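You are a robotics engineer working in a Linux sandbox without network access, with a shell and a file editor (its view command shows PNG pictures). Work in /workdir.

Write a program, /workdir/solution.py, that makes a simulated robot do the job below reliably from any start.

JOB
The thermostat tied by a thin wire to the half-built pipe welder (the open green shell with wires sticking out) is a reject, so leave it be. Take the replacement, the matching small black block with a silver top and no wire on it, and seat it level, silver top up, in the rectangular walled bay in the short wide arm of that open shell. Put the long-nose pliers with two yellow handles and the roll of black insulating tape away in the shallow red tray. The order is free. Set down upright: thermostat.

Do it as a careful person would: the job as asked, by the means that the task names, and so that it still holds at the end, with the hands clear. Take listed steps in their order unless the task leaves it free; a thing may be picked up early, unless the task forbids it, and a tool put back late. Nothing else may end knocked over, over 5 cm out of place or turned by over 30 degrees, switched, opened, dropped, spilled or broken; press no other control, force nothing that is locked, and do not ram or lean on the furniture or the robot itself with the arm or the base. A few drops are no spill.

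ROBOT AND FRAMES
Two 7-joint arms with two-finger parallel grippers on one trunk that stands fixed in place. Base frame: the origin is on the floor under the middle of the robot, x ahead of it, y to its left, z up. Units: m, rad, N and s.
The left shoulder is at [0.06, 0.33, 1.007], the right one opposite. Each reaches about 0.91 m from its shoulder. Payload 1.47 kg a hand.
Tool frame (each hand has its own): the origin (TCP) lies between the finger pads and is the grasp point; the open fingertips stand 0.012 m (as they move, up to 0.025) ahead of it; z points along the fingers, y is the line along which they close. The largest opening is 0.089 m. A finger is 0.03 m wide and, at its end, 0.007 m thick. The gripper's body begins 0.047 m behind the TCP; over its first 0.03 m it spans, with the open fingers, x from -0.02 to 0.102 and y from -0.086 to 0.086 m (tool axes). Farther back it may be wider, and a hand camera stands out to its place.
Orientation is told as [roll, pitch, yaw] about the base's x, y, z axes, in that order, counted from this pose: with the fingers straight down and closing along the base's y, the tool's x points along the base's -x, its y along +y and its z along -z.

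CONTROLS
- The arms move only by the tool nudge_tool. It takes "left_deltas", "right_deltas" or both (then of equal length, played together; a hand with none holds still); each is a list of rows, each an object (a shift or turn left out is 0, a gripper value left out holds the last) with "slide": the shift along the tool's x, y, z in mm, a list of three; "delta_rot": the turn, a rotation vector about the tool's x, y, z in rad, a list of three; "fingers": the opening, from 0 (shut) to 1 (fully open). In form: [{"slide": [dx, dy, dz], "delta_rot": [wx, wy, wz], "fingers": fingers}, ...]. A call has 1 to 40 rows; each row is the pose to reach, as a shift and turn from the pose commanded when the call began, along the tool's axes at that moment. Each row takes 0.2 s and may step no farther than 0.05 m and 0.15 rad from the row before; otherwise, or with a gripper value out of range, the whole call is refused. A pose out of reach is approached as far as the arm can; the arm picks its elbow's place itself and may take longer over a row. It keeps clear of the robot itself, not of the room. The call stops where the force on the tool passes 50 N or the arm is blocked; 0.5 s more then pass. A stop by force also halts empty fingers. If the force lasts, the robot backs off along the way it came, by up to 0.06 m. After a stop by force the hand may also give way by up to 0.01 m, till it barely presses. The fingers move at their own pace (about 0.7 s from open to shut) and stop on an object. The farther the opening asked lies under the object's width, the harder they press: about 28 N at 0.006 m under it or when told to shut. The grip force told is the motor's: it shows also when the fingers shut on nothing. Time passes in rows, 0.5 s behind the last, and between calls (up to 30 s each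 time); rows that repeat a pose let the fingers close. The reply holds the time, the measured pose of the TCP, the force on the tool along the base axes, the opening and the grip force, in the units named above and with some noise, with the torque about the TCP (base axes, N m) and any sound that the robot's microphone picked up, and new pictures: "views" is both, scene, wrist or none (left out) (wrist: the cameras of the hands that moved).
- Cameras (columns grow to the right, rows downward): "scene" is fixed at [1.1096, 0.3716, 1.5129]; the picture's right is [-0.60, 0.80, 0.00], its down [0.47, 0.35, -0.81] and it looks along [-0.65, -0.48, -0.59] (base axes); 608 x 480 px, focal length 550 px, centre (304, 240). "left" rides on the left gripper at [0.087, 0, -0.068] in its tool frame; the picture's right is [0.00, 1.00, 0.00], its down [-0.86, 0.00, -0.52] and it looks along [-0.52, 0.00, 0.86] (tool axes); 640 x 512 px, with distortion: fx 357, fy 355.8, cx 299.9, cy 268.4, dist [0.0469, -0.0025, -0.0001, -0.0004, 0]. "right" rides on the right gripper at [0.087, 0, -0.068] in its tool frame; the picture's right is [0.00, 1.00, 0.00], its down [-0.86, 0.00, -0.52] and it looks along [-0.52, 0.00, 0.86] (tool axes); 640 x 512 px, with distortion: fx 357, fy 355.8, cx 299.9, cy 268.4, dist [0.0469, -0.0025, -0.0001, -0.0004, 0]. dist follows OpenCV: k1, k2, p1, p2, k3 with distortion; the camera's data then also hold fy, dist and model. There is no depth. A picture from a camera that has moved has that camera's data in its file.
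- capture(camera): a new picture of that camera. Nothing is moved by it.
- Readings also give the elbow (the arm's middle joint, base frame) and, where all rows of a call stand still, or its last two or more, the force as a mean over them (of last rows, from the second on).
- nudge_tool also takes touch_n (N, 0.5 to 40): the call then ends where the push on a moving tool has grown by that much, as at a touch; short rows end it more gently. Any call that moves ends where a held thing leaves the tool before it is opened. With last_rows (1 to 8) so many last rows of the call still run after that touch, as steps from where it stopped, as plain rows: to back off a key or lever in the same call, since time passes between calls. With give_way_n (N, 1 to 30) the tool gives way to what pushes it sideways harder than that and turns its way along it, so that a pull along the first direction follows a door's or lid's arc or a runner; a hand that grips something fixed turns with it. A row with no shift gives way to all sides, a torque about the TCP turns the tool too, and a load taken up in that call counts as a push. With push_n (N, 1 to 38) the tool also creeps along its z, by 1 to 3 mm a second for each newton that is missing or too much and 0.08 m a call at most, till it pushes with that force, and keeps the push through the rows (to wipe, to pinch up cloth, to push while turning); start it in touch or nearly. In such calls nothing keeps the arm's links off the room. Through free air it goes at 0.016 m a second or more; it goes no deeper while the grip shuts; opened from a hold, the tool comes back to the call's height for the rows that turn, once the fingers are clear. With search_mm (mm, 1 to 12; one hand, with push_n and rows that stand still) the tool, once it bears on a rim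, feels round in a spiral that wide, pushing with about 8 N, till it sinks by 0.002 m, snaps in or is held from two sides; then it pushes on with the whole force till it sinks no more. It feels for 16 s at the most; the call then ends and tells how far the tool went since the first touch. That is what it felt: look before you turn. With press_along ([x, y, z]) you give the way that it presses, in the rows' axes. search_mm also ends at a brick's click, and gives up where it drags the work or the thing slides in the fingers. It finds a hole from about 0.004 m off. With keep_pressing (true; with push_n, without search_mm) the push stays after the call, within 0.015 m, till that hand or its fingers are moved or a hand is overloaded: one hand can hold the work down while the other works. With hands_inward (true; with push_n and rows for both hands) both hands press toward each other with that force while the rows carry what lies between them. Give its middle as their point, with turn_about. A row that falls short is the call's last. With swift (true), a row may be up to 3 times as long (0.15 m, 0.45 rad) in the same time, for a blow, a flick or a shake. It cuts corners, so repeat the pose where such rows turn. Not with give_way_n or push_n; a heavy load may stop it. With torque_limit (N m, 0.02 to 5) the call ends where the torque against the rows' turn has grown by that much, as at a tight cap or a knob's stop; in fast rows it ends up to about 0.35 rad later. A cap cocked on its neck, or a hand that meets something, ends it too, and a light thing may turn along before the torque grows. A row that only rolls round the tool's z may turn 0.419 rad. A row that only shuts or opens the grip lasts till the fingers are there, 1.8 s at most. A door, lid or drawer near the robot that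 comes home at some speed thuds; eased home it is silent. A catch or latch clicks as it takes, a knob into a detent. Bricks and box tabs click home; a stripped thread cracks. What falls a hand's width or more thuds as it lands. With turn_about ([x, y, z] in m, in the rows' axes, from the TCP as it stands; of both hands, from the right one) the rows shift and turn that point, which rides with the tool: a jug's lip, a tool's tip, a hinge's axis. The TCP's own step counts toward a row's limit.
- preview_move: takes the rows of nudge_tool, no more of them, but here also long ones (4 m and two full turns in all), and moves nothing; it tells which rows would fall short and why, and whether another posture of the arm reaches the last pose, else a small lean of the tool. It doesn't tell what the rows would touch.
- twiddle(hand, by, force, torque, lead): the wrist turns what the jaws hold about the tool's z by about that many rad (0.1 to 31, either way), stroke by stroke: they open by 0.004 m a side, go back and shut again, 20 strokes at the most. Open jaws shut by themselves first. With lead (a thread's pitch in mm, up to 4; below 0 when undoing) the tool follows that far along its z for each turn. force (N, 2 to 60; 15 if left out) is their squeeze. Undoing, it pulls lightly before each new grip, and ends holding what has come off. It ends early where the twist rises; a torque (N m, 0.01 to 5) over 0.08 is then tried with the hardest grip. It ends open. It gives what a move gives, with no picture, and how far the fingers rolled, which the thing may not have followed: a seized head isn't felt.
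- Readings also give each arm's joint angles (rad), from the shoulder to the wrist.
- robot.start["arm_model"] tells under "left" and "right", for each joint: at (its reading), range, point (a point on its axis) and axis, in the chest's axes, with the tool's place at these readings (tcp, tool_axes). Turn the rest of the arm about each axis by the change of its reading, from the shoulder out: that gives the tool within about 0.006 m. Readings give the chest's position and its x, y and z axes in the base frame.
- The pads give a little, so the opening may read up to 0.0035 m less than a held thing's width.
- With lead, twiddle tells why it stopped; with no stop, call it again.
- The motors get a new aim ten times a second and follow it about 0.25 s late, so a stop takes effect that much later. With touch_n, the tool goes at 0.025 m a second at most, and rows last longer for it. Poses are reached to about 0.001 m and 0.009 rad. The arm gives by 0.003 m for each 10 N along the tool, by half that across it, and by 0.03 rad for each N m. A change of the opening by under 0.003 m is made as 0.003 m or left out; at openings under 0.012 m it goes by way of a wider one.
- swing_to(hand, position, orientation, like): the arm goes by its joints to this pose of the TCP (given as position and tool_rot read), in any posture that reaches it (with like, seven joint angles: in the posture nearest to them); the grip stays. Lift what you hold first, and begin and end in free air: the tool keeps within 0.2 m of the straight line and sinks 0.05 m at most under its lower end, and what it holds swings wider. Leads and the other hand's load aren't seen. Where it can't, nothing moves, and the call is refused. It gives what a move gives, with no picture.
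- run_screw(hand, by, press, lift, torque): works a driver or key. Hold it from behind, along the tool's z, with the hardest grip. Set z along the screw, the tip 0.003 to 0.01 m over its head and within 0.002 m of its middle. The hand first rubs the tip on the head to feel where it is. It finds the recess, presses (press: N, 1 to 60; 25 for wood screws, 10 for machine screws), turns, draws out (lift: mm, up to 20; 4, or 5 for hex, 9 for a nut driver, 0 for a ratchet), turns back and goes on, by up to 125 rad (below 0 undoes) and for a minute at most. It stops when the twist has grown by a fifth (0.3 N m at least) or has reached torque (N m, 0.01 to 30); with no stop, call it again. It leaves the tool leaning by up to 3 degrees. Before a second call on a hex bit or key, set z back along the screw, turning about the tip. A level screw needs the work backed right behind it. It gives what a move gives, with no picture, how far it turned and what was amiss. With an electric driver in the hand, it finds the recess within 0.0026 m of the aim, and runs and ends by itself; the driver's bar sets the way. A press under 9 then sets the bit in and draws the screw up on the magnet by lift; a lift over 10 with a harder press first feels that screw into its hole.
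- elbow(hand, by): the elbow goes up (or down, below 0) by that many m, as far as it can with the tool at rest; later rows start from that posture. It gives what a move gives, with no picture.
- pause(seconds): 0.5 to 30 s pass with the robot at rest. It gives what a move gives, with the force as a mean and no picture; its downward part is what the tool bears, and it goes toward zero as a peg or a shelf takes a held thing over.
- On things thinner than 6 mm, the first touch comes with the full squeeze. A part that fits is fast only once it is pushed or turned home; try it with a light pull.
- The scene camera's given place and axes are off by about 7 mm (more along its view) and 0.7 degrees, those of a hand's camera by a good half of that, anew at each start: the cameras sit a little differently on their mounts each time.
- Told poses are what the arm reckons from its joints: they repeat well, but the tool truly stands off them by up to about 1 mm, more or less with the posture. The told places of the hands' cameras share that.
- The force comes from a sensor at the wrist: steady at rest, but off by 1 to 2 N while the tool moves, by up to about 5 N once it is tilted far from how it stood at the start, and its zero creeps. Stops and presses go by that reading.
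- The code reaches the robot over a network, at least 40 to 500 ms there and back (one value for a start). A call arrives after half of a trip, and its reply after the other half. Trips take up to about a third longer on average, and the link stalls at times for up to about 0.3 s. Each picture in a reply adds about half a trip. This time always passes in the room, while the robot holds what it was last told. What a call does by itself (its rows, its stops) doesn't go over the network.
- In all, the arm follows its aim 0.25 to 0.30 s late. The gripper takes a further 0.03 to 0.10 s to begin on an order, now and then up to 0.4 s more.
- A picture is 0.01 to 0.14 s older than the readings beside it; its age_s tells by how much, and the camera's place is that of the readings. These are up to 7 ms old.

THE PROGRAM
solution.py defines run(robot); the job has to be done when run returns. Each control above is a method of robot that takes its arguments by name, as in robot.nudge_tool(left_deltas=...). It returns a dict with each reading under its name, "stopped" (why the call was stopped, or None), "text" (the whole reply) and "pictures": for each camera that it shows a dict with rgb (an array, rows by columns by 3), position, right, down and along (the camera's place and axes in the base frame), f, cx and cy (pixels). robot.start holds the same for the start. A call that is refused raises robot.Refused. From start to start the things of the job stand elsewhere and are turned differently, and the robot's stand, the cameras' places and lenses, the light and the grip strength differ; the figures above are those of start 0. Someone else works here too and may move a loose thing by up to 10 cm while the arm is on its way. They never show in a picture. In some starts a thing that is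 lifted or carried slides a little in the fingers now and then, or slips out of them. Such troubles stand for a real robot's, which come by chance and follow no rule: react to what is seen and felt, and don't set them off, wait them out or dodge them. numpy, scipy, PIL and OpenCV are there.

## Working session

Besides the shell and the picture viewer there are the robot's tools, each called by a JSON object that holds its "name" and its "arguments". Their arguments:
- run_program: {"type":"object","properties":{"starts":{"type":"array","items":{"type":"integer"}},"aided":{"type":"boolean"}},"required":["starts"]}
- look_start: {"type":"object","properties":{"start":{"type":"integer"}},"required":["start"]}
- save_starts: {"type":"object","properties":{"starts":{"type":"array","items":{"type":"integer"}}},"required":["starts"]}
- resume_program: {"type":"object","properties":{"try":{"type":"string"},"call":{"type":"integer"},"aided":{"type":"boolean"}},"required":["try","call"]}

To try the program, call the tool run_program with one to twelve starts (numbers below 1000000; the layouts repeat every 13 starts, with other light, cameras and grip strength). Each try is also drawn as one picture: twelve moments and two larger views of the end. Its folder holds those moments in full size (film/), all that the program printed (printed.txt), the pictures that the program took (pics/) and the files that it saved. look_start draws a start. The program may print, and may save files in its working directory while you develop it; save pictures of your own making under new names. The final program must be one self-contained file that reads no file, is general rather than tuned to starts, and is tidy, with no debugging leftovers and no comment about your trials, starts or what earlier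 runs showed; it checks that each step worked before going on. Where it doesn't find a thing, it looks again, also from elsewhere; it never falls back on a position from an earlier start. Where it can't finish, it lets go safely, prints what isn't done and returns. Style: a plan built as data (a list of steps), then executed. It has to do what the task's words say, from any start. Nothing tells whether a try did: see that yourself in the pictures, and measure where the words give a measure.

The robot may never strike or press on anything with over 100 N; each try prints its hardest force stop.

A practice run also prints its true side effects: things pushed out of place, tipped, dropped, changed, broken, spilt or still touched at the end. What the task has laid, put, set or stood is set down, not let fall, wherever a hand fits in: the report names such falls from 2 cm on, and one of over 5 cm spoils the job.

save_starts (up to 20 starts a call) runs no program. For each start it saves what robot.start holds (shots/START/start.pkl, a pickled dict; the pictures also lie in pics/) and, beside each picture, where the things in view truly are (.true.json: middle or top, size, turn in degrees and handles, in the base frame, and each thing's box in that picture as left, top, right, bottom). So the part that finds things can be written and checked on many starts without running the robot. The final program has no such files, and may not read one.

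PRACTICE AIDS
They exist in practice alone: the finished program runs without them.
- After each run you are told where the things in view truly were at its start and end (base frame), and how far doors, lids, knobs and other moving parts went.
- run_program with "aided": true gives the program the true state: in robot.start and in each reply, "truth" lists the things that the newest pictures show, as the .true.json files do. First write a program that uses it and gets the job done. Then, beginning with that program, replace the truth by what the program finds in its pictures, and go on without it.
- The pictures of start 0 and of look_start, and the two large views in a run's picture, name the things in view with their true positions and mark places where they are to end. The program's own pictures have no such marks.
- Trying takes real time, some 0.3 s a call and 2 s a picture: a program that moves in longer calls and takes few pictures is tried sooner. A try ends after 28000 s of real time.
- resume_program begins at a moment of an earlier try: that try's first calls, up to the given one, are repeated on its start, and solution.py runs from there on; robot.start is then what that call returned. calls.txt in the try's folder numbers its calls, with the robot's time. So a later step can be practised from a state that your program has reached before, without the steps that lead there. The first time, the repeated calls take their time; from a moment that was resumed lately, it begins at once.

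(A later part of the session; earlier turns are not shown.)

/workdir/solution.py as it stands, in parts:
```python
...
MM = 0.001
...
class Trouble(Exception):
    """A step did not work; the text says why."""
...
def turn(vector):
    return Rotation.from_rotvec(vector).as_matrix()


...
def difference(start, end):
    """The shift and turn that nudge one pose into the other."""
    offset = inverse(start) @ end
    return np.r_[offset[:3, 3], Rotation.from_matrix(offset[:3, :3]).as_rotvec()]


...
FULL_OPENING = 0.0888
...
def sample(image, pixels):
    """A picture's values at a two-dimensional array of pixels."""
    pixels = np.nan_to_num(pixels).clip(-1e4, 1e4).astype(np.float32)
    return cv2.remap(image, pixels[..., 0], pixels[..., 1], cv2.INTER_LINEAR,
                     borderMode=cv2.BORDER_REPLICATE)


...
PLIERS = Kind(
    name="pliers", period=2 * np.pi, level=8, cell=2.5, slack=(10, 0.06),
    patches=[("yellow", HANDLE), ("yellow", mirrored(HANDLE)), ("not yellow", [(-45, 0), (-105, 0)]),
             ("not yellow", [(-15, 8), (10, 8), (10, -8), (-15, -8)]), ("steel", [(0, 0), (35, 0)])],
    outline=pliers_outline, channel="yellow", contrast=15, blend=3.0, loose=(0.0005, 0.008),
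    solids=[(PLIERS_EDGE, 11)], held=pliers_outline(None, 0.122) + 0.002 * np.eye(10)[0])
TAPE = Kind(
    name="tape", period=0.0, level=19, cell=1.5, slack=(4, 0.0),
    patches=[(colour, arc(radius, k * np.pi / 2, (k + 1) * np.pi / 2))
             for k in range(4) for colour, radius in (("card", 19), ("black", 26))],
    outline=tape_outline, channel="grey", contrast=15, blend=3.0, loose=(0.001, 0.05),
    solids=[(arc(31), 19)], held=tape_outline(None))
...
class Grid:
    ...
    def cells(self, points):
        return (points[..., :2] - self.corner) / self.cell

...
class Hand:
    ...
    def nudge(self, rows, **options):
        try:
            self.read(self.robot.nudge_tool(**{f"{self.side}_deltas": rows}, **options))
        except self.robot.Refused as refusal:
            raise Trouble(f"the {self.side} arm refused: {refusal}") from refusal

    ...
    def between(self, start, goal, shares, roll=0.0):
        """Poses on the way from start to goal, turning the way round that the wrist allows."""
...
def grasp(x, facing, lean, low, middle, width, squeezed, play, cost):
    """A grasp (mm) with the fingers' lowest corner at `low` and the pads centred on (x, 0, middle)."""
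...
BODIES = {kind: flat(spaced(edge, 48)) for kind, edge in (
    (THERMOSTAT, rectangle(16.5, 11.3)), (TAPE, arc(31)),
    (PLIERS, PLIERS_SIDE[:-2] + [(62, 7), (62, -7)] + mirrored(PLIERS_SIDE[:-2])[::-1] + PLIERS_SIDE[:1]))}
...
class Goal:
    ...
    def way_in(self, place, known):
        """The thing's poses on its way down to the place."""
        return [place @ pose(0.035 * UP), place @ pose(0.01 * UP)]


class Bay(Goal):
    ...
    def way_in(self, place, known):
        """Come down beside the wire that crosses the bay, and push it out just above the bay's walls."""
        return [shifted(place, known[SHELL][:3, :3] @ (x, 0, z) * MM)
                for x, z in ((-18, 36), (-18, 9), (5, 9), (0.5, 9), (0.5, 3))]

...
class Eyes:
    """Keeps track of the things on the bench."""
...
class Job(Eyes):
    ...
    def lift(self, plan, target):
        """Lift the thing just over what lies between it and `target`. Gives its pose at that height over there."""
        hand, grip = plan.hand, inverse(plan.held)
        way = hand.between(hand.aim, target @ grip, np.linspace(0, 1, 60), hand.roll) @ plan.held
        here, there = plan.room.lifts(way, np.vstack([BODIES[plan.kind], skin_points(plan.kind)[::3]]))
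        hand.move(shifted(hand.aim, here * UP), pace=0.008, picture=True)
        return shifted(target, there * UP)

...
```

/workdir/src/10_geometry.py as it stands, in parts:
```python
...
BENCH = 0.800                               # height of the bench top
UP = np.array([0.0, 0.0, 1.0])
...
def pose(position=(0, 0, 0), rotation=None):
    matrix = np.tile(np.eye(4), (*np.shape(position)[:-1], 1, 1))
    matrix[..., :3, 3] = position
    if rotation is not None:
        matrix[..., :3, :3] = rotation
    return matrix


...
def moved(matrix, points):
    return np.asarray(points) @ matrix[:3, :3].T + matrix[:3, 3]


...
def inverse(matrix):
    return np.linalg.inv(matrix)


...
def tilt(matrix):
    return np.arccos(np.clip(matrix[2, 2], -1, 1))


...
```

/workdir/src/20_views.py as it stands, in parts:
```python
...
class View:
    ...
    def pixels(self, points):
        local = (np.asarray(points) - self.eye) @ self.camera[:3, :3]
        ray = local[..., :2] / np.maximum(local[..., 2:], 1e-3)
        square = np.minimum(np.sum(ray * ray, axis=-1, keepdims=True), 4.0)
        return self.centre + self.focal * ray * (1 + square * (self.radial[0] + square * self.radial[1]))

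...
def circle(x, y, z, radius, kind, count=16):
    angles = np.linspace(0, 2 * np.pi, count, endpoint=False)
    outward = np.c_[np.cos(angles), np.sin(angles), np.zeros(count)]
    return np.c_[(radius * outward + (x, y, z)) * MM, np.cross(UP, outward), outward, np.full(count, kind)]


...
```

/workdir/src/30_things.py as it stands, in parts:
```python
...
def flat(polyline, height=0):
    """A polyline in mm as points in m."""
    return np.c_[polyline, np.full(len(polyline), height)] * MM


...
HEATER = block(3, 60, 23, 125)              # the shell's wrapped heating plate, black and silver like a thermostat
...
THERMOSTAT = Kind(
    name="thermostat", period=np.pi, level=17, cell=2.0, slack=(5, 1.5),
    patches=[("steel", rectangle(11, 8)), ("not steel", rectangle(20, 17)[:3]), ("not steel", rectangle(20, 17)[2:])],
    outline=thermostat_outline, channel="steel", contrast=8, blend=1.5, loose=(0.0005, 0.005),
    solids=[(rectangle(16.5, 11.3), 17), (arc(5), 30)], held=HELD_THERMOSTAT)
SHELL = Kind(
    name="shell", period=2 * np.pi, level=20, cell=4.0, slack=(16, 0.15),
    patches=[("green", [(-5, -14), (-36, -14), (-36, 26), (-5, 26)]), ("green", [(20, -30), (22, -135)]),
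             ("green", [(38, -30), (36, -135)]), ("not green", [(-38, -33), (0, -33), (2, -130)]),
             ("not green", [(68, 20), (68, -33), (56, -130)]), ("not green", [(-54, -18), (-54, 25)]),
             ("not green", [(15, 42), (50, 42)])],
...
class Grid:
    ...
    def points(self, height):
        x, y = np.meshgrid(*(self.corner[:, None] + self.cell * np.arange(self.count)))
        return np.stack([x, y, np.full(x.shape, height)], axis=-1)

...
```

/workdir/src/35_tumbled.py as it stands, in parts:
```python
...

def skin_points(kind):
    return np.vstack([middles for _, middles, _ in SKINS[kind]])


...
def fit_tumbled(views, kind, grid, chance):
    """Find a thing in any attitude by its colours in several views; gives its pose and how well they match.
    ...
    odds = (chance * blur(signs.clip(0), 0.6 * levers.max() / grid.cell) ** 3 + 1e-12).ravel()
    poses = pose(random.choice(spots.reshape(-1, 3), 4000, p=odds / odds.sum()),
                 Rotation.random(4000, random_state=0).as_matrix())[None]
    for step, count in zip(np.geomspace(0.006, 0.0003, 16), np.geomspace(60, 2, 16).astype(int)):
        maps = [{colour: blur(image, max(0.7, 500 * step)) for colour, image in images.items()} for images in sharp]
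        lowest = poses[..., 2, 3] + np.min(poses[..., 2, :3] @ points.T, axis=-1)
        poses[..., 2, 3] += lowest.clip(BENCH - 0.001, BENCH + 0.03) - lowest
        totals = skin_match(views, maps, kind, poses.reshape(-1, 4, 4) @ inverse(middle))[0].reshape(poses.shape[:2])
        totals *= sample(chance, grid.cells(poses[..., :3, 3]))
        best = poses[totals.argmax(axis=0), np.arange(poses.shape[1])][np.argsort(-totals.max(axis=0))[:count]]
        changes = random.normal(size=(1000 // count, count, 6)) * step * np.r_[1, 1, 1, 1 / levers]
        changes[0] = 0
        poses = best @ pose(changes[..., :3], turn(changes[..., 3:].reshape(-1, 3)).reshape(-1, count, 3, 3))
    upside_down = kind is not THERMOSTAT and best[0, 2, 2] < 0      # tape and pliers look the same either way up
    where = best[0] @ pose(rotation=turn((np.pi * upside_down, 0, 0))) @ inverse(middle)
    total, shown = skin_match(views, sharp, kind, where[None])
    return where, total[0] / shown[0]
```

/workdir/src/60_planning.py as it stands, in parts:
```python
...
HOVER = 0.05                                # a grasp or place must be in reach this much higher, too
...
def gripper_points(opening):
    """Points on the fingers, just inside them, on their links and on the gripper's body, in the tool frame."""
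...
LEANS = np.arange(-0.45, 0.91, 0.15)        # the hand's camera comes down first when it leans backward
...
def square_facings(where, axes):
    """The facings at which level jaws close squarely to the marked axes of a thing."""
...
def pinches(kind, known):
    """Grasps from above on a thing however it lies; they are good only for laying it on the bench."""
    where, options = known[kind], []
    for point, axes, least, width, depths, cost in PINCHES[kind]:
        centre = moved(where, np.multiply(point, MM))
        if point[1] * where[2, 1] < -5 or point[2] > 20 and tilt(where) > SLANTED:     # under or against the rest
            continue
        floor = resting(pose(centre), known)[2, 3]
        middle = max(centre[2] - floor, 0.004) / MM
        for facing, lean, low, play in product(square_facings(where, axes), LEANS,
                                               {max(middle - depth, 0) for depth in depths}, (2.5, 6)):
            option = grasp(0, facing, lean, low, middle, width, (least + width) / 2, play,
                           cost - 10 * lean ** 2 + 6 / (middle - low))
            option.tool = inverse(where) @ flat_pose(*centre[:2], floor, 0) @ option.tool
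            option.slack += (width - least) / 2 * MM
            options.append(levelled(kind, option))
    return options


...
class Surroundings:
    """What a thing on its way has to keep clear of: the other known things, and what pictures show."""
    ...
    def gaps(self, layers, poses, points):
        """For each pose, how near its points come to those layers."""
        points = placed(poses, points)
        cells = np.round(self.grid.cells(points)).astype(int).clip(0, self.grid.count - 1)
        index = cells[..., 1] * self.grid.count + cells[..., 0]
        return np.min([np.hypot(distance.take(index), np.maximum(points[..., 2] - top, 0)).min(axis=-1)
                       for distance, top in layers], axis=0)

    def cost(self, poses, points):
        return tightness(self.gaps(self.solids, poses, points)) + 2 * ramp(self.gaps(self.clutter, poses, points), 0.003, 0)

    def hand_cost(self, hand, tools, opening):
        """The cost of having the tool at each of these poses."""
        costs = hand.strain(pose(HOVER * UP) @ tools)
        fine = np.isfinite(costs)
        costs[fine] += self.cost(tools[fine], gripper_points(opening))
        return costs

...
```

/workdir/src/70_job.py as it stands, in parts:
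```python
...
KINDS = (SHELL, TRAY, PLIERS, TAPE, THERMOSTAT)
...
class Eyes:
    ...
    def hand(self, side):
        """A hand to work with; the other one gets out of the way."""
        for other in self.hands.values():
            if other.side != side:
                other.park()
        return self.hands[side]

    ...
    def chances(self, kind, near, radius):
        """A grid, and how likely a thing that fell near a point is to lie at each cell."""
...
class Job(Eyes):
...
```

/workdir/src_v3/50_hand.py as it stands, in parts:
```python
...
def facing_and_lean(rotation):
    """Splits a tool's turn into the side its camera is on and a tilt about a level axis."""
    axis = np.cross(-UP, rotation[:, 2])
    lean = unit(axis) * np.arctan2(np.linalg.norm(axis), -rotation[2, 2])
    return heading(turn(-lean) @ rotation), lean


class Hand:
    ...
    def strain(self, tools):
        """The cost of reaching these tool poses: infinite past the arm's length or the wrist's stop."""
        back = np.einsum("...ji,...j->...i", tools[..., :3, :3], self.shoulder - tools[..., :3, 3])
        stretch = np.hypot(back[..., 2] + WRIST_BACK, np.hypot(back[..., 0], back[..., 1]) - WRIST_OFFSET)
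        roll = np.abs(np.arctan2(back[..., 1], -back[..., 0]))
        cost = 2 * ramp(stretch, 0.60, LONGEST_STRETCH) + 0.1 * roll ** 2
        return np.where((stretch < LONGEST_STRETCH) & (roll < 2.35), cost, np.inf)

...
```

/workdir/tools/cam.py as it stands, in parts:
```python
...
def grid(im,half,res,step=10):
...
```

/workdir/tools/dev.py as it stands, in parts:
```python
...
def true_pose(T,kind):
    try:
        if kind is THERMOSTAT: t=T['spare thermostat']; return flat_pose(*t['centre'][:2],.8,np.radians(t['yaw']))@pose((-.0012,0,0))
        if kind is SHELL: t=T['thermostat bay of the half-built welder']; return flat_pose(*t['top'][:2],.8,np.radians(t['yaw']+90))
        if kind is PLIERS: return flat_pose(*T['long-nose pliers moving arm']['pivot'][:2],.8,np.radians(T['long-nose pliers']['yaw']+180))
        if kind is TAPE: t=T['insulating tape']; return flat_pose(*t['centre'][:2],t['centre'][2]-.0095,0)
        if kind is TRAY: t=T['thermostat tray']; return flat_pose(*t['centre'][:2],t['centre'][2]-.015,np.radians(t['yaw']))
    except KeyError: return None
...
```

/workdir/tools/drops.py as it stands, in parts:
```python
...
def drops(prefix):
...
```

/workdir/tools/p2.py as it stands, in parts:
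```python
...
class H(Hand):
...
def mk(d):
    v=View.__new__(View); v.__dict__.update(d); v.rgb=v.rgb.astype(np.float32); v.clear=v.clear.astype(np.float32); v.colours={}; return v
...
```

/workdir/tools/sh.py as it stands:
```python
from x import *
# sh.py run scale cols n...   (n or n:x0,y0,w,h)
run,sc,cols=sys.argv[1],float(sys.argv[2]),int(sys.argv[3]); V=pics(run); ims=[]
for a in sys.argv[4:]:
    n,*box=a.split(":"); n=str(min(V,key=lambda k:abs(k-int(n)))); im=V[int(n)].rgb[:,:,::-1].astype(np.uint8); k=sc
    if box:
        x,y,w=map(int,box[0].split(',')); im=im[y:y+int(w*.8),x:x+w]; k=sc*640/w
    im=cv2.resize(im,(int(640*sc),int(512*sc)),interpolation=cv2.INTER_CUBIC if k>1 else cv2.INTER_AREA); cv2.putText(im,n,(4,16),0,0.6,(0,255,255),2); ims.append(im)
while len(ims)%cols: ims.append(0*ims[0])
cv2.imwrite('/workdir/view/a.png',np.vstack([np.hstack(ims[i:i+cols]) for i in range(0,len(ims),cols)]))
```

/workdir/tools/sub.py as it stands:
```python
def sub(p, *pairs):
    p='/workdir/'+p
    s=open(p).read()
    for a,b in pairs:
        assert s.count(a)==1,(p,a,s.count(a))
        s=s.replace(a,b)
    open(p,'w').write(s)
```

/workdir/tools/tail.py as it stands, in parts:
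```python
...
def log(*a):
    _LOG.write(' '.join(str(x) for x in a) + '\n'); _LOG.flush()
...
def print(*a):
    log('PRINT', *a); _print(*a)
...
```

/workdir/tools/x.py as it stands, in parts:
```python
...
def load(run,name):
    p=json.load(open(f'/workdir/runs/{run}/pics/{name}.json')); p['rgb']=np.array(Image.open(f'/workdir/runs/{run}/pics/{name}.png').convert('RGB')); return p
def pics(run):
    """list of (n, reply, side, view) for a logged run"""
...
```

```bash
cd /workdir; cat > /tmp/e.py <<'EOF'
import sys; sys.path.insert(0,'tools')
from sub import sub
sub('src/60_planning.py',
('''        costs = hand.strain(pose(HOVER * UP) @ tools)
        fine = np.isfinite(costs)
        costs[fine] += self.cost(tools[fine], gripper_points(opening))
''','''        costs, points = hand.strain(pose(HOVER * UP) @ tools), gripper_points(opening)
        costs[tools[..., 2, 3] + np.min(tools[..., 2, :3] @ points.T, axis=-1) < BENCH - 0.003] = np.inf
        fine = np.isfinite(costs)
        costs[fine] += self.cost(tools[fine], points)
'''),
('''        for facing, lean, low, play in product(square_facings(where, axes), LEANS,
                                               {max(middle - depth, 0) for depth in depths}, (2.5, 6)):
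''','''        lows = {middle - depth if middle - depth > 2 else 0 for depth in depths}
        for facing, lean, low, play in product(square_facings(where, axes), LEANS, lows, (2.5, 6)):
'''))
EOF
python /tmp/e.py; ./build.sh; cat tools/x.py tools/dev.py | head -80
```

```text
1646 solution.py
from dev import *
from PIL import Image
def load(run,name):
    p=json.load(open(f'/workdir/runs/{run}/pics/{name}.json')); p['rgb']=np.array(Image.open(f'/workdir/runs/{run}/pics/{name}.png').convert('RGB')); return p
def pics(run):
    """list of (n, reply, side, view) for a logged run"""
    import re
    rec=dict(pickle.load(open(f'/workdir/runs/{run}/rec.pkl','rb')))
    ns=[int(m.group(1)) for m in re.finditer(r'#(\d+) .*(PIC|capture)',open(f'/workdir/runs/{run}/log.txt').read())]
    files=[f.split('/')[-1][:-4] for f in sorted(glob.glob(f'/workdir/runs/{run}/pics/*.png')) if '/000_' not in f]
    assert len(ns)==len(files),(len(ns),len(files))
    out=[];mounts={};rgb={}
    for n,f in zip(ns,files):
        side=f.split('_')[1]; p=load(run,f); r=rec[n] if n in rec else rec[n-1]
        if side=='scene': continue
        if side not in mounts: mounts[side]=camera_mount(p,r[side+'_gripper_width'])[0]
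        v=View(p,tool_of(r,side),mounts[side],r[side+'_gripper_width'],rgb.get(side)); rgb[side]=v.bench_rgb
        v.n,v.reply,v.side,v.file=n,r,side,f; v.T={t['name']:t for t in r.get('truth',[])}
        out.append(v)
    return {v.n:v for v in out}
import sys,glob,pickle,json,numpy as np,cv2
sys.path.insert(0,'/workdir/tools')
from mont import mont
np.set_printoptions(precision=2,suppress=True,linewidth=170)
for f in sorted(glob.glob('/workdir/src/*.py')): exec(compile(open(f).read(),f,'exec'))
def data(s,run='006'):
    T,D=pickle.load(open(f'/workdir/runs/{run}_start{s}/data.pkl','rb')); return T,dict(D)
def shot(s): return pickle.load(open(f'/workdir/shots/{s}/start.pkl','rb'))
def draw(view,outline,where,sc=3,pad=25,gamma=1.0,size=None,color=(255,0,255)):
    px=view.pixels(moved(where,outline[:,:3])); lo=px.min(0)-pad; hi=px.max(0)+pad
    if size: c=(lo+hi)/2; lo=c-np.array(size)/2/sc; hi=c+np.array(size)/2/sc
    M=np.array([[sc,0,-lo[0]*sc],[0,sc,-lo[1]*sc]],float)
    im=cv2.warpAffine((255*(view.rgb[:,:,::-1]/255)**gamma).astype(np.uint8),M,tuple(np.round((hi-lo)*sc).astype(int).tolist()),flags=cv2.INTER_CUBIC)
    for u in (px-lo)*sc: cv2.circle(im,(int(u[0]*8),int(u[1]*8)),8,color,-1,cv2.LINE_AA,3)
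    return im
def vec(M): return np.r_[M[:3,3]*1000,Rotation.from_matrix(M[:3,:3]).as_rotvec()*1000]
def truth(r,name):
    for t in r['truth']:
        if t['name']==name: return t
def orth(view,where,z,lo,hi,res=0.2):
    a=np.arange(lo[0],hi[0],res); b=np.arange(lo[1],hi[1],res); A,B=np.meshgrid(a,b)
    return sample(view.rgb,view.pixels(moved(where,np.stack([A,B,np.full(A.shape,z)],-1)*MM)))[::-1,:,::-1]
def ticks(im,lo,hi,res=0.2,step=10,dots=True):
    im=np.ascontiguousarray(im.clip(0,255).astype(np.uint8)); H=im.shape[0]
    for a in range(int(np.ceil(lo[0]/step))*step,int(hi[0]),step):
        c=int(round((a-lo[0])/res)); cv2.putText(im,str(a),(c-8,12),0,0.35,(0,255,255),1)
        for b in range(int(np.ceil(lo[1]/step))*step,int(hi[1]),step):
            r=H-1-int(round((b-lo[1])/res)); cv2.putText(im,str(b),(0,r+4),0,0.35,(0,255,255),1)
            if dots: cv2.circle(im,(c,r),1,(255,0,255),-1)
    return im
def true_pose(T,kind):
    try:
        if kind is THERMOSTAT: t=T['spare thermostat']; return flat_pose(*t['centre'][:2],.8,np.radians(t['yaw']))@pose((-.0012,0,0))
        if kind is SHELL: t=T['thermostat bay of the half-built welder']; return flat_pose(*t['top'][:2],.8,np.radians(t['yaw']+90))
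        if kind is PLIERS: return flat_pose(*T['long-nose pliers moving arm']['pivot'][:2],.8,np.radians(T['long-nose pliers']['yaw']+180))
        if kind is TAPE: t=T['insulating tape']; return flat_pose(*t['centre'][:2],t['centre'][2]-.0095,0)
        if kind is TRAY: t=T['thermostat tray']; return flat_pose(*t['centre'][:2],t['centre'][2]-.015,np.radians(t['yaw']))
    except KeyError: return None
def err(p,t,kind):
    d=(p[:3,3]-t[:3,3])*1000
    return np.r_[d,np.degrees(wrapped(heading(p)-heading(t),kind.period)) if kind.period else 0]
_R=pickle.load(open('/workdir/view/mounts.pkl','rb'))
def tool_of(r,side): return pose(r[side+'_position'],Rotation.from_euler('xyz',r[side+'_tool_rot']).as_matrix()@np.diag([-1,1,-1]))
def views(s,tag,D=None,run='006'):
    D=D or data(s,run)[1]; r=D[tag]
    c=[k for k in r['pictures'] if k!='scene'][0]; sv='survey'+c[0].upper()
    return View(r['pictures'][c],tool_of(r,c),CAMERA_ON_TOOL@_R[s,c,sv][0],r[c+'_gripper_width'],View(D[sv]['pictures'][c],tool_of(D[sv],c)).bench_rgb)
```

```bash
cd /workdir/tools; cat > p3.py <<'EOF'
from p2 import *
D=[d for d in pickle.load(open('../view/drops.pkl','rb')) if d['name']=='thermostat' and (d['run'][9:],d['n']) in (('9',13),('4',22),('5',28),('0',33))]
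for d in D:
    k=THERMOSTAT; V=pics(d['run']); T={}
    for n in sorted(V):
        if n<=d['n']+1: T.update(V[n].T)
    job=Job.__new__(Job); job.hands={s:H(s) for s in('left','right')}; job.misses={k:[] for k in KINDS}
    job.known={kk:true_pose(T,kk) for kk in KINDS if true_pose(T,kk) is not None}
    job.wide_views=[V[n] for n in sorted(V)[:2]]; job.close_views=[mk(v) for v in d['views']][:2]
    w=job.known[k]=np.load(f"../view/tum_{d['run']}_{d['n']}.npy")
    print(d['run'],d['n'],d['tilt'],'pos',w[:3,3],'axes\n',w[:3,:3],'in shell',(inverse(job.known[SHELL])@w)[:3,3]*1e3, 'stem in shell',(inverse(job.known[SHELL])@w)[:3,2])
    room=Surroundings(job.known,k,SHELL,job.wide_views+job.close_views,[])
    ops=sorted(pinches(k,job.known),key=lambda o:o.cost)
    seen=set()
    for o in ops[:200]:
        t=w@o.tool; key=(round(float(facing_and_lean(t[:3,:3])[0]),1),round(float(np.arctan2(t[2,0],-t[2,2])),2))
        if key in seen: continue
        seen.add(key)
        print('  ',key,f'own {o.cost:.1f} res {np.degrees(tilt(o.laid)):.0f} strain',[float(np.round(h.strain(pose(HOVER*UP)@t),1)) for h in job.hands.values()],'gap',np.round(1e3*room.gaps(room.solids,t,gripper_points(o.opening)),1))
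        if len(seen)>9: break
EOF
python p3.py
```

```text
022_start0 33 137 pos [0.54 0.14 0.83] axes
 [[ 0.68 -0.69 -0.25]
 [-0.66 -0.41 -0.63]
 [ 0.33  0.59 -0.73]] in shell [ -1.81 -36.29  25.26] stem in shell [-0.43 -0.53 -0.73]
   (0.8, 0.9) own 34.6 res 63 strain [0.2, 0.0] gap 0.0
   (-2.3, -0.45) own 35.2 res 63 strain [0.3, inf] gap 0.0
   (0.8, 0.75) own 39.5 res 71 strain [0.2, 0.0] gap 0.0
   (-2.3, -0.3) own 40.1 res 71 strain [0.3, inf] gap 0.0
   (2.1, 0.9) own 42.4 res 77 strain [inf, 0.3] gap 0.0
   (-1.0, -0.45) own 43.0 res 77 strain [0.0, 0.3] gap 0.0
   (0.8, 0.6) own 45.3 res 80 strain [0.2, 0.0] gap 0.0
   (-2.3, -0.15) own 47.2 res 80 strain [0.4, inf] gap 0.0
   (2.1, 0.75) own 47.8 res 84 strain [inf, 0.2] gap 0.0
   (-1.0, -0.3) own 48.1 res 84 strain [0.0, 0.3] gap 0.0
022_start5 28 130 pos [0.53 0.18 0.82] axes
 [[-0.16  0.98  0.08]
 [ 0.62  0.17 -0.76]
 [-0.77 -0.07 -0.64]] in shell [-18.72 -40.5   21.79] stem in shell [-0.14 -0.76 -0.64]
   (-1.4, -0.45) own 27.2 res 53 strain [0.1, 0.4] gap 0.0
   (1.8, 0.9) own 27.2 res 53 strain [0.4, 0.2] gap 0.0
   (1.8, 0.75) own 31.8 res 61 strain [0.5, 0.1] gap 0.0
   (-1.4, -0.3) own 32.3 res 61 strain [0.1, 0.5] gap 0.0
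   (1.8, 0.6) own 37.0 res 70 strain [0.5, 0.1] gap 0.0
   (-1.4, -0.15) own 38.0 res 70 strain [0.1, 0.5] gap 0.0
   (1.8, 0.45) own 42.7 res 78 strain [0.5, 0.1] gap 0.0
   (-1.4, -0.0) own 45.3 res 78 strain [0.1, 1.8] gap 0.0
   (1.8, 0.3) own 49.0 res 87 strain [0.5, 0.1] gap 0.0
   (-1.4, 0.15) own 52.1 res 87 strain [0.1, inf] gap 0.0
022_start4 22 118 pos [0.58 0.32 0.85] axes
 [[ 0.96  0.13  0.26]
 [ 0.21 -0.93 -0.29]
 [ 0.21  0.33 -0.92]] in shell [-37.65  54.1   50.42] stem in shell [ 0.17 -0.36 -0.92]
   (1.8, 0.9) own 51.4 res 82 strain [0.4, inf] gap 2.3
   (-1.4, -0.45) own 52.4 res 82 strain [0.2, inf] gap 2.2
   (-3.0, 0.9) own 55.1 res 89 strain [inf, inf] gap 9.2
   (0.1, -0.45) own 56.1 res 89 strain [0.0, inf] gap 3.3
   (1.8, 0.75) own 57.6 res 91 strain [0.4, inf] gap 3.0
   (-1.4, -0.3) own 57.7 res 91 strain [0.2, inf] gap 4.0
   (-3.0, 0.75) own 60.6 res 97 strain [inf, inf] gap 6.9
   (0.1, -0.3) own 60.7 res 97 strain [0.0, inf] gap 7.0
   (1.8, 0.6) own 63.0 res 99 strain [0.4, inf] gap 3.2
   (-1.4, -0.15) own 65.0 res 99 strain [0.2, inf] gap 2.8
022_start9 13 83 pos [0.53 0.28 0.85] axes
 [[ 0.51  0.84  0.2 ]
 [ 0.81 -0.54  0.23]
 [ 0.3   0.04 -0.95]] in shell [-33.7   64.05  49.11] stem in shell [ 0.26  0.16 -0.95]
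   (-2.1, 0.9) own 52.1 res 85 strain [0.4, inf] gap 4.3
   (1.0, -0.45) own 53.1 res 85 strain [0.1, inf] gap 3.2
   (-2.1, 0.75) own 57.8 res 94 strain [0.4, inf] gap 5.9
   (1.0, -0.3) own 57.8 res 94 strain [0.1, inf] gap 4.4
   (-2.1, 0.6) own 63.5 res 102 strain [0.4, inf] gap 5.5
   (1.0, -0.15) own 65.4 res 102 strain [0.1, inf] gap 5.4
   (2.6, 0.9) own 66.5 res 100 strain [inf, inf] gap 5.1
   (-0.6, -0.45) own 67.5 res 100 strain [0.0, inf] gap 3.0
   (-2.1, 0.45) own 70.3 res 111 strain [0.4, inf] gap 6.6
   (-0.6, 0.9) own 70.8 res 104 strain [0.1, inf] gap 6.5
```

```bash
cd /workdir/tools; cat d2.py; grep -h "^DROP therm" ../runs/022_start{9,4,5,0}/log.txt | sed 's/\[\[.*\]\]//' 
```

```text
from drops import *
import time
from multiprocessing import Pool
cv2.setNumThreads(1)
K={k.name:k for k in KINDS}
def mk(d):
    v=View.__new__(View); v.__dict__.update(d); v.rgb=v.rgb.astype(np.float32); v.clear=v.clear.astype(np.float32); v.colours={}; return v
def pack(v):
    d={k:x for k,x in v.__dict__.items() if k not in('colours','reply')}; d['rgb']=d['rgb'].astype(np.uint8); d['clear']=d['clear'].astype(np.uint8); return d
if sys.argv[1]=='make':
    D=[d for p in sys.argv[2:] for d in drops(p)]
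    for run,n in (('021_start24',67),('021_start27',51)):
        V=pics(run); t=V[n].T['long-nose pliers']
        D.append(dict(run=run,name='pliers',n=n,hint=pose(t['centre']),truth=str(t['centre'])+str(V[n].T['long-nose pliers moving arm']['pivot']),tilt=t['tilt'],views=[V[n],V[n+1] if n==51 else V[66]]))
    for d in D: d['views']=[pack(v) for v in d['views']]
    pickle.dump(D,open('../view/drops.pkl','wb')); sys.exit()
import os; _rng=np.random.default_rng; np.random.default_rng=lambda s: _rng(int(os.environ.get('SEED',0)))
D=[d for d in pickle.load(open('../view/drops.pkl','rb')) if d['name'] in sys.argv[2:] and min(d['tilt'],180-d['tilt'])>=int(os.environ.get('MIN',0))]
NV=int(sys.argv[1])
def one(d):
    vs=[mk(v) for v in d['views']][:NV]; k=K[d['name']]; t0=time.process_time()
    grid=Grid(d['hint'][:3,3],.15,.002); sp=grid.points(0); ch=ramp(np.linalg.norm(sp[...,:2]-d['hint'][:2,3],axis=-1),.2,0)
    T={**vs[0].T,**vs[1].T}; sh=true_pose(T,SHELL)
    if k is THERMOSTAT: ch=ch*(1-grid.drawn(moved(sh,flat(block(3,60,21,125)))))*(sp[...,0]>sh[0,3]-.04)
    w,s=fit_tumbled(vs,k,grid,ch.astype(np.float32)); dt=time.process_time()-t0
    lists=[np.array(eval(x)) for x in re.findall(r'\[.*?\]',d['truth'])]
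    ref={'thermostat':(0,0,.0153),'tape':(0,0,.0095),'pliers':(0,0,0)}[d['name']]
    e=(moved(w,ref)-lists[-1 if k is PLIERS else 0])*1e3
    tl=np.degrees(tilt(w)); tt=d['tilt']
    if k is not THERMOSTAT: tl=min(tl,180-tl); tt=min(tt,180-tt)
    if k is PLIERS and tilt(w)>np.pi/2: e=(moved(w,(0,0,.009))-lists[-1])*1e3
    v=vs[0]; c=v.pixels(lists[0]); W={'thermostat':140,'tape':240,'pliers':360}[d['name']]; sc=280/W
    im=cv2.resize(cv2.getRectSubPix(v.rgb[:,:,::-1].astype(np.uint8),(W,W),tuple(map(float,c))),(280,280),interpolation=cv2.INTER_CUBIC)
    for col,m,a in SKINS[k]:
        vis=np.sum((moved(inverse(w),v.eye)-m)*a,1)>0
        for u in (v.pixels(moved(w,m[vis]))-c)*sc+139.5: cv2.circle(im,(int(u[0]*8),int(u[1]*8)),8,{'black':(255,0,255),'yellow':(255,0,0)}.get(col,(0,255,0)),-1,cv2.LINE_AA,3)
    cv2.putText(im,f"{d['run'][9:]}:{d['n']} t{tt}>{tl:.0f} {s:.2f}",(4,16),0,0.55,(0,255,255),2)
    return f"{d['name'][:4]} {d['run'][9:]}:{d['n']} t{tt}>{tl:.0f} s{s:.2f} e{np.round(e).astype(int)} d{np.linalg.norm(lists[0][:2]-d['hint'][:2,3])*1e3:.0f} {dt:.0f}s",im,tt
if __name__=='__main__':
    R=Pool(2).map(one,D)
    for r in R: print(r[0])
    ims=[r[1] for r in R if r[2]>8]
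    while len(ims)%5: ims.append(0*ims[0])
    cv2.imwrite('/workdir/view/a.png',np.vstack([np.hstack(ims[i:i+5]) for i in range(0,len(ims),5)]))
DROP thermostat 13  TRUE [0.578, 0.166, 0.816] yaw 127.0 tilt 83 [0.799, 0.833]
DROP thermostat 22  TRUE [0.622, 0.23, 0.814] yaw -78.0 tilt 118 [0.794, 0.835]
DROP thermostat 13  TRUE [0.521, 0.181, 0.815] yaw -76.0 tilt 0 [0.8, 0.83]
DROP thermostat 28  TRUE [0.528, 0.174, 0.811] yaw 101.0 tilt 130 [0.79, 0.833]
DROP thermostat 13  TRUE [0.532, 0.13, 0.815] yaw 131.0 tilt 0 [0.8, 0.83]
DROP thermostat 33  TRUE [0.537, 0.133, 0.814] yaw -43.0 tilt 137 [0.79, 0.837]
```

```bash
cd /workdir/tools; cat > p4.py <<'EOF'
from p2 import *
D=[d for d in pickle.load(open('../view/drops.pkl','rb')) if d['name']=='thermostat' and (d['run'][9:],d['n']) in (('9',13),('4',22))]
ims=[]
for d in D:
    k=THERMOSTAT; V=pics(d['run']); T={}
    for n in sorted(V):
        if n<=d['n']+1: T.update(V[n].T)
    job=Job.__new__(Job)
    job.known={kk:true_pose(T,kk) for kk in KINDS if true_pose(T,kk) is not None}
    job.ground=[w[:3,3] for w in job.known.values()]
    vs=[mk(v) for v in d['views']]
    for nv in (2,3):
        w,s=fit_tumbled(vs[:nv],k,*job.chances(k,d['hint'][:3,3],.15)); print(d['run'],nv,moved(w,(0,0,.0153)),np.degrees(tilt(w)),s,d['truth'], d['hint'][:3,3])
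    w=np.load(f"../view/tum_{d['run']}_{d['n']}.npy")
    for v in vs:
        im=v.rgb[:,:,::-1].astype(np.uint8).copy()
        for u in v.pixels(moved(w,skin_points(k)[::4])): cv2.circle(im,(int(u[0]),int(u[1])),0,(255,0,255),-1)
        cv2.polylines(im,[v.pixels(moved(job.known[SHELL],flat(HEATER,15))).astype(np.int32)],True,(0,255,255))
        ims.append(cv2.resize(im,(512,410)))
cv2.imwrite('../view/a.png',np.vstack([np.hstack(ims[:3]),np.hstack(ims[3:])]))
EOF
python p4.py
```

```text
022_start4 2 [0.57 0.32 0.83] 155.41456309877043 0.6044996033696908 TRUE [0.622, 0.23, 0.814] yaw -78.0 tilt 118 [0.794, 0.835] [0.62 0.27 0.84]
022_start4 3 [0.62 0.23 0.81] 104.9916025479737 0.4170433794773178 TRUE [0.622, 0.23, 0.814] yaw -78.0 tilt 118 [0.794, 0.835] [0.62 0.27 0.84]
022_start9 2 [0.53 0.28 0.84] 176.46783652662666 0.6054575438104537 TRUE [0.578, 0.166, 0.816] yaw 127.0 tilt 83 [0.799, 0.833] [0.57 0.22 0.84]
022_start9 3 [0.58 0.17 0.81] 99.16563809760027 0.5645143357438211 TRUE [0.578, 0.166, 0.816] yaw 127.0 tilt 83 [0.799, 0.833] [0.57 0.22 0.84]
```

View /workdir/view/a.png

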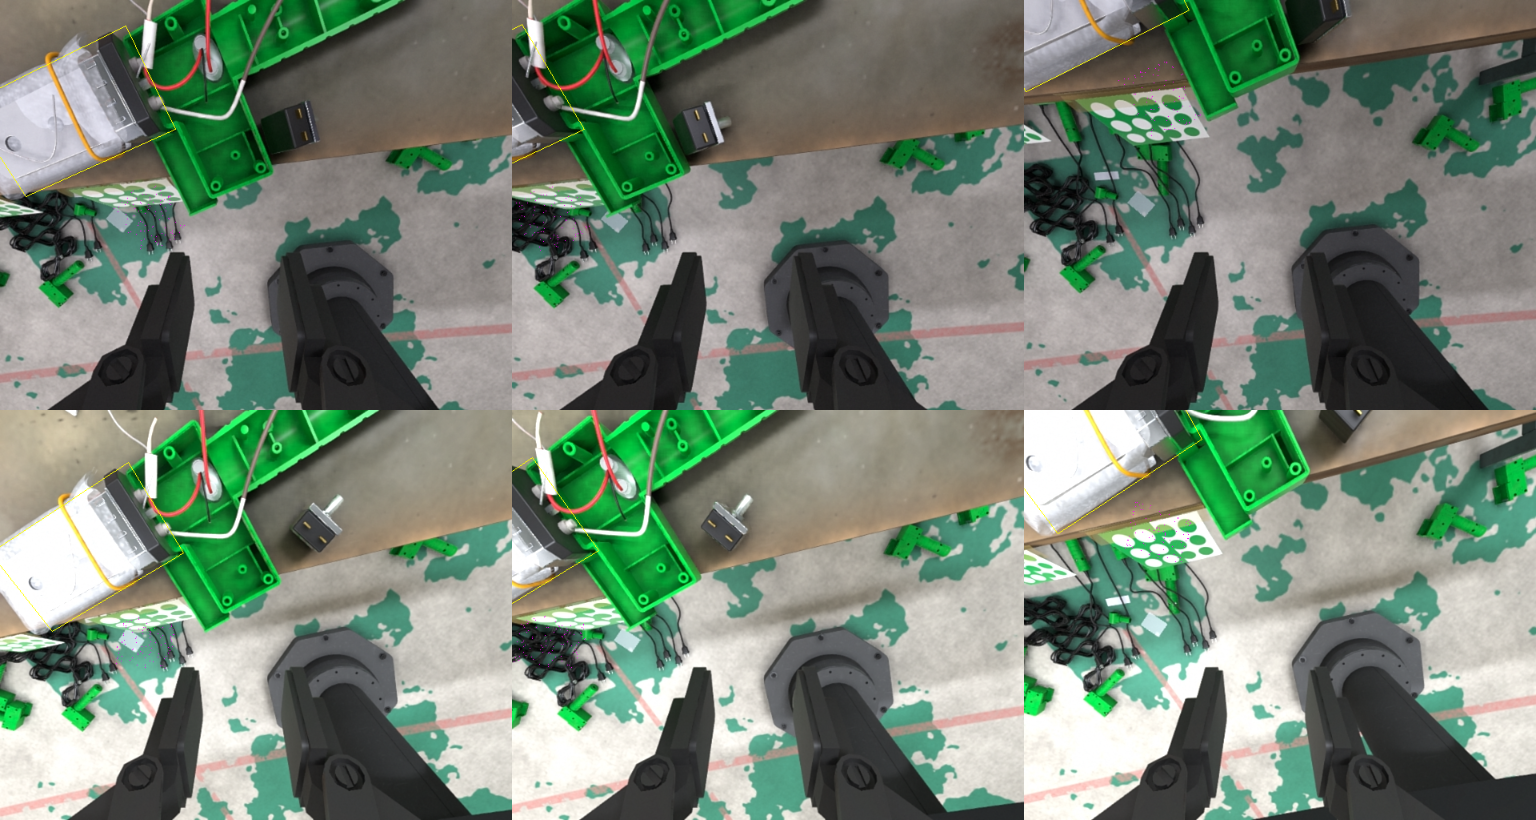

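```bash
cd /workdir/tools; sed -i "s/job.close_views=\[mk(v) for v in d\['views'\]\]\[:2\]/job.close_views=[mk(v) for v in d['views']]/" p2.py; rm ../view/tum_*.npy; time python p2.py thermostat pliers
```

```text
plie 0:60 t0 r Bench c4.9 own3.7 tip[-52  16   1] w13/25 g1 lean -0>0 tilt>3 drop 0 gap 19.2 d27 8s
plie 8:130 t0 r Bench c11.1 own3.7 tip[-70  18   1] w13/25 g1 lean 9>7 tilt>5 drop 1 gap 23.4 d90 7s
plie 10:87 t12 r Tray c5.7 own3.8 tip[-44   0   7] w47/61 g1 lean 17>28 tilt>0 drop 4 gap 5.5 d49 3s
plie 5:55 t12 r Bench c8.1 own2.2 tip[-2  0  2] w19/31 g0 lean 9>-7 tilt>3 drop 0 gap 4.4 d96 7s
plie 4:65 t13 r Tray c4.4 own2.4 tip[-52   0   6] w47/61 g1 lean 13>21 tilt>0 drop 2 gap 5.1 d35 4s
plie 4:49 t22 r Tray c3.4 own2.4 tip[-52   0   6] w47/61 g1 lean 41>21 tilt>0 drop 2 gap 17.9 d82 4s
plie 9:68 t28 r Tray c7.5 own0.6 tip[-62   0   0] w47/61 g1 lean 6>0 tilt>0 drop 8 gap 10.5 d59 4s
plie 1:105 t40 r Bench c9.9 own3.0 tip[ 4 -1  3] w19/31 g0 lean 26>27 tilt>37 drop 0 gap 19.0 d137 6s
plie 3:73 t68 r Tray c13.2 own3.2 tip[ 8  0 10] w62/78 g0 lean 25>25 tilt>0 drop 2 gap 9.0 d57 18s
ther 0:33 t137 there is no way to move the thermostat
ther 5:28 t130 l Bench c35.6 own28.2 tip[-6  0  2] w23/28 g0 lean 52>-26 tilt>53 drop 0 gap 2.9 d64 5s
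ther 10:13 t60 l Bench c16.4 own5.7 tip[-4  0 14] w23/28 g0 lean -17>51 tilt>2 drop 0 gap 1.0 d73 4s
ther 4:22 t118 l Bench c20.5 own15.1 tip[-1  0  5] w23/28 g0 lean 52>-26 tilt>29 drop 0 gap 5.9 d73 6s
ther 3:13 t83 l Bench c13.6 own8.2 tip[9 0 6] w23/35 g0 lean 52>-26 tilt>11 drop 0 gap 14.7 d80 3s
ther 9:13 t83 l Bench c17.2 own12.3 tip[-4  0  7] w23/28 g0 lean -26>52 tilt>19 drop 3 gap 5.3 d52 4s
ther 1:51 t88 l Bench c17.2 own10.9 tip[0 1 5] w31/43 g0 lean 52>-26 tilt>19 drop 0 gap 9.9 d83 4s
ther 8:51 t88 l Bench c67.6 own62.6 tip[-10   1   4] w23/35 g0 lean 52>-26 tilt>98 drop 1 gap 26.7 d64 4s
plie 24:67 t67 r Bench c7.8 own3.0 tip[10  2  4] w19/31 g0 lean 26>26 tilt>68 drop 0 gap 5.1 d81 4s
plie 27:51 t39 r Bench c12.3 own4.0 tip[-49  14   1] w13/25 g0 lean 17>25 tilt>35 drop 0 gap 4.4 d157 5s
real	3m26.689s
user	5m47.384s
sys	0m42.946s
```

```bash
cd /workdir/tools; sed -i "s/(('9',13),('4',22),('5',28),('0',33))/(('8',51),)/" p3.py; python p3.py; grep -h "^DROP therm" ../runs/022_start8/log.txt | sed 's/\[\[.*\]\]//'; python sh.py 022_start8 0.7 3 51 52 53
```

```text
022_start8 51 88 pos [0.57 0.09 0.83] axes
 [[-0.99 -0.12 -0.09]
 [-0.12  0.99  0.06]
 [ 0.08  0.07 -0.99]] in shell [-36.53 -84.02  29.97] stem in shell [-0.07  0.08 -0.99]
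   (0.1, 0.9) own 62.6 res 98 strain [0.1, 0.1] gap 26.7
   (-3.0, -0.45) own 63.6 res 98 strain [inf, inf] gap 23.6
   (-1.4, 0.9) own 65.7 res 99 strain [0.2, inf] gap 12.4
   (1.7, -0.45) own 66.7 res 99 strain [0.4, inf] gap 1.0
   (0.1, 0.75) own 68.7 res 107 strain [0.1, 0.1] gap 21.8
   (-3.0, -0.3) own 68.8 res 107 strain [inf, inf] gap 27.4
   (-3.0, 0.9) own 70.5 res 107 strain [inf, inf] gap 19.1
   (0.1, -0.45) own 71.5 res 107 strain [0.3, inf] gap 24.9
   (-1.4, 0.75) own 71.8 res 107 strain [0.2, inf] gap 10.9
   (1.7, -0.3) own 71.9 res 107 strain [0.4, inf] gap 8.0
DROP thermostat 13  TRUE [0.568, 0.127, 0.815] yaw 126.0 tilt 0 [0.8, 0.83]
DROP thermostat 28  TRUE [0.566, 0.125, 0.815] yaw 128.0 tilt 0 [0.8, 0.83]
DROP thermostat 51  TRUE [0.571, 0.086, 0.812] yaw -177.0 tilt 88 [0.8, 0.824]
```

View /workdir/view/a.png

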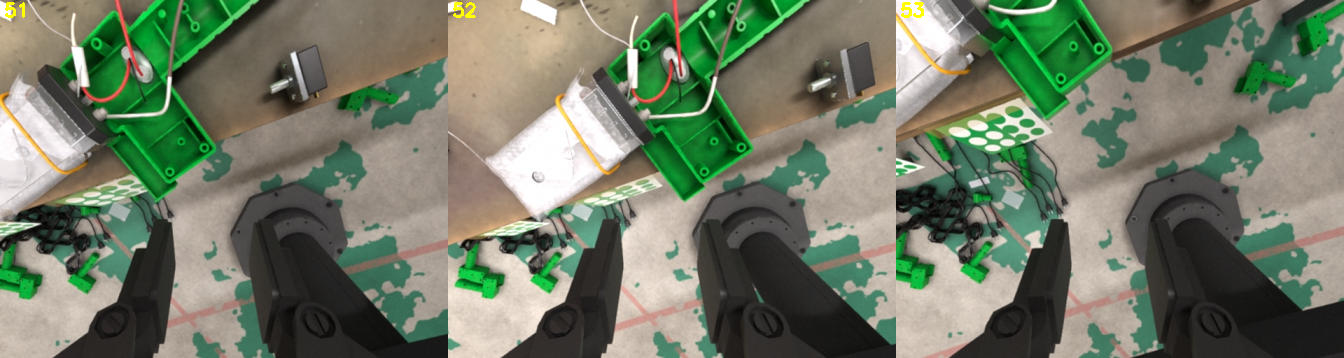

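```bash
cd /workdir; cat > /tmp/e.py <<'EOF'
import sys; sys.path.insert(0,'tools')
from sub import sub
sub('src/35_tumbled.py',
('''

def skin_points(kind):''','''STEEPEST = {THERMOSTAT: 2.5, TAPE: 1.7, PLIERS: 1.7}      # tape and pliers look the same either way up


def skin_points(kind):'''),
('''        totals *= sample(chance, grid.cells(poses[..., :3, 3]))
''','''        totals *= sample(chance, grid.cells(poses[..., :3, 3])) * (poses[..., 2, 2] > np.cos(STEEPEST[kind]))
'''),
('''    upside_down = kind is not THERMOSTAT and best[0, 2, 2] < 0      # tape and pliers look the same either way up
    where = best[0] @ pose(rotation=turn((np.pi * upside_down, 0, 0))) @ inverse(middle)
''','''    where = best[0] @ inverse(middle)
'''))
EOF
python /tmp/e.py; sed -n 36,46p src/35_tumbled.py
cat > tools/exp9.py <<'EOF'


# drop experiment: let each thing go in mid-carry (up to 3 times, until it lands in an odd pose), then recover
import random as _rnd
_drops = Counter()
_to_goal = Job.to_goal
def _dropping(self, plan):
    if _drops[plan.kind] >= _MAXDROPS[plan.kind]: return _to_goal(self, plan)
    hand = plan.hand
    over = self.lift(plan, plan.goal.way_in(plan.place, self.known)[0])
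    shares = np.linspace(0.02, 1, 50)
    tools = hand.between(hand.aim, over @ inverse(plan.held), shares, hand.roll)
    flats = tools @ plan.held; flats[:, 2, 3] = BENCH + 0.003
    bad = plan.room.gaps(plan.room.solids, flats, BODIES[plan.kind]) < 0.001
    k = _rnd.choice(np.flatnonzero(bad)) if bad.any() else 25
    log('DROPPING', plan.kind.name, 'share over obstacles', bad.mean(), 'at', shares[k])
    path = hand.rows(hand.aim, tools[k], 0.02, hand.roll)
    rows = [{"slide": (d[:3] / MM).tolist(), "delta_rot": d[3:].tolist()} for d in (difference(hand.aim, t) for t in path)]
    rows.append(dict(rows[-1])); rows[-2]['fingers'] = (max(plan.grasp.width, 0.01) + 0.006) / FULL_OPENING
    rows += [dict(rows[-1])] * 2
    hand.nudge(rows); hand.aim = hand.tool; hand.holding = False
    _drops[plan.kind] += 1
    raise Trouble('dropped')
Job.to_goal = _dropping
_MAXDROPS = {THERMOSTAT: 2, TAPE: 1, PLIERS: 2}
_locate = Eyes.locate
def _loc(self, kind, side):
    _locate(self, kind, side)
    if kind in _MAXDROPS and tilt(self.known[kind]) > 0.4: _drops[kind] = 9
Eyes.locate = _loc
_run0 = _run
def _run(robot):
    _rnd.seed(int(robot.start['left_position'][0] * 1e4))
    _run0(robot)
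EOF
cat src/*.py tools/tail.py tools/exp9.py > solution.py; python -m py_compile solution.py
```

```text
                   for x, y in product((1, -1), repeat=2)],
                 stack("steel", arc(2.9)[::3], (1, 17), (1, 22), (1, 27), (1, 31), (0, 31))],
    TAPE: [stack("black", arc(1), (20.5, 0), (24, 0), (28, 0), (31, 0), (31, 4), (31, 9.5), (31, 15), (31, 19),
                 (28, 19), (24, 19), (20.5, 19)),
           stack("card", arc(1), (17.5, 0), (20.5, 0)), stack("card", arc(1), (20.5, 19), (17.5, 19)),
           stack("edge", arc(1), (29, -2), (33, 2)), stack("edge", arc(1), (33, 17), (29, 21))],
    PLIERS: [rod(colour, HANDLE_SECTIONS * (1, side, 1, 1), start + turned, end + turned, count)
             for side, turned in ((1, 0), (-1, np.pi))
             for colour, start, end, count in (("yellow", 1.1, 2 * np.pi - 1.1, 5), ("black", -1.1, 1.1, 3))]
    + [rod("metal", [(-22, 0, 9.5, 4), (-3, 0, 8.7, 4.5), (20, 0, 6, 3.5), (62, 0, 1.5, 1.2)], 0, 2 * np.pi, 6)]}
STEEPEST = {THERMOSTAT: 2.5, TAPE: 1.7, PLIERS: 1.7}      # tape and pliers look the same either way up
```

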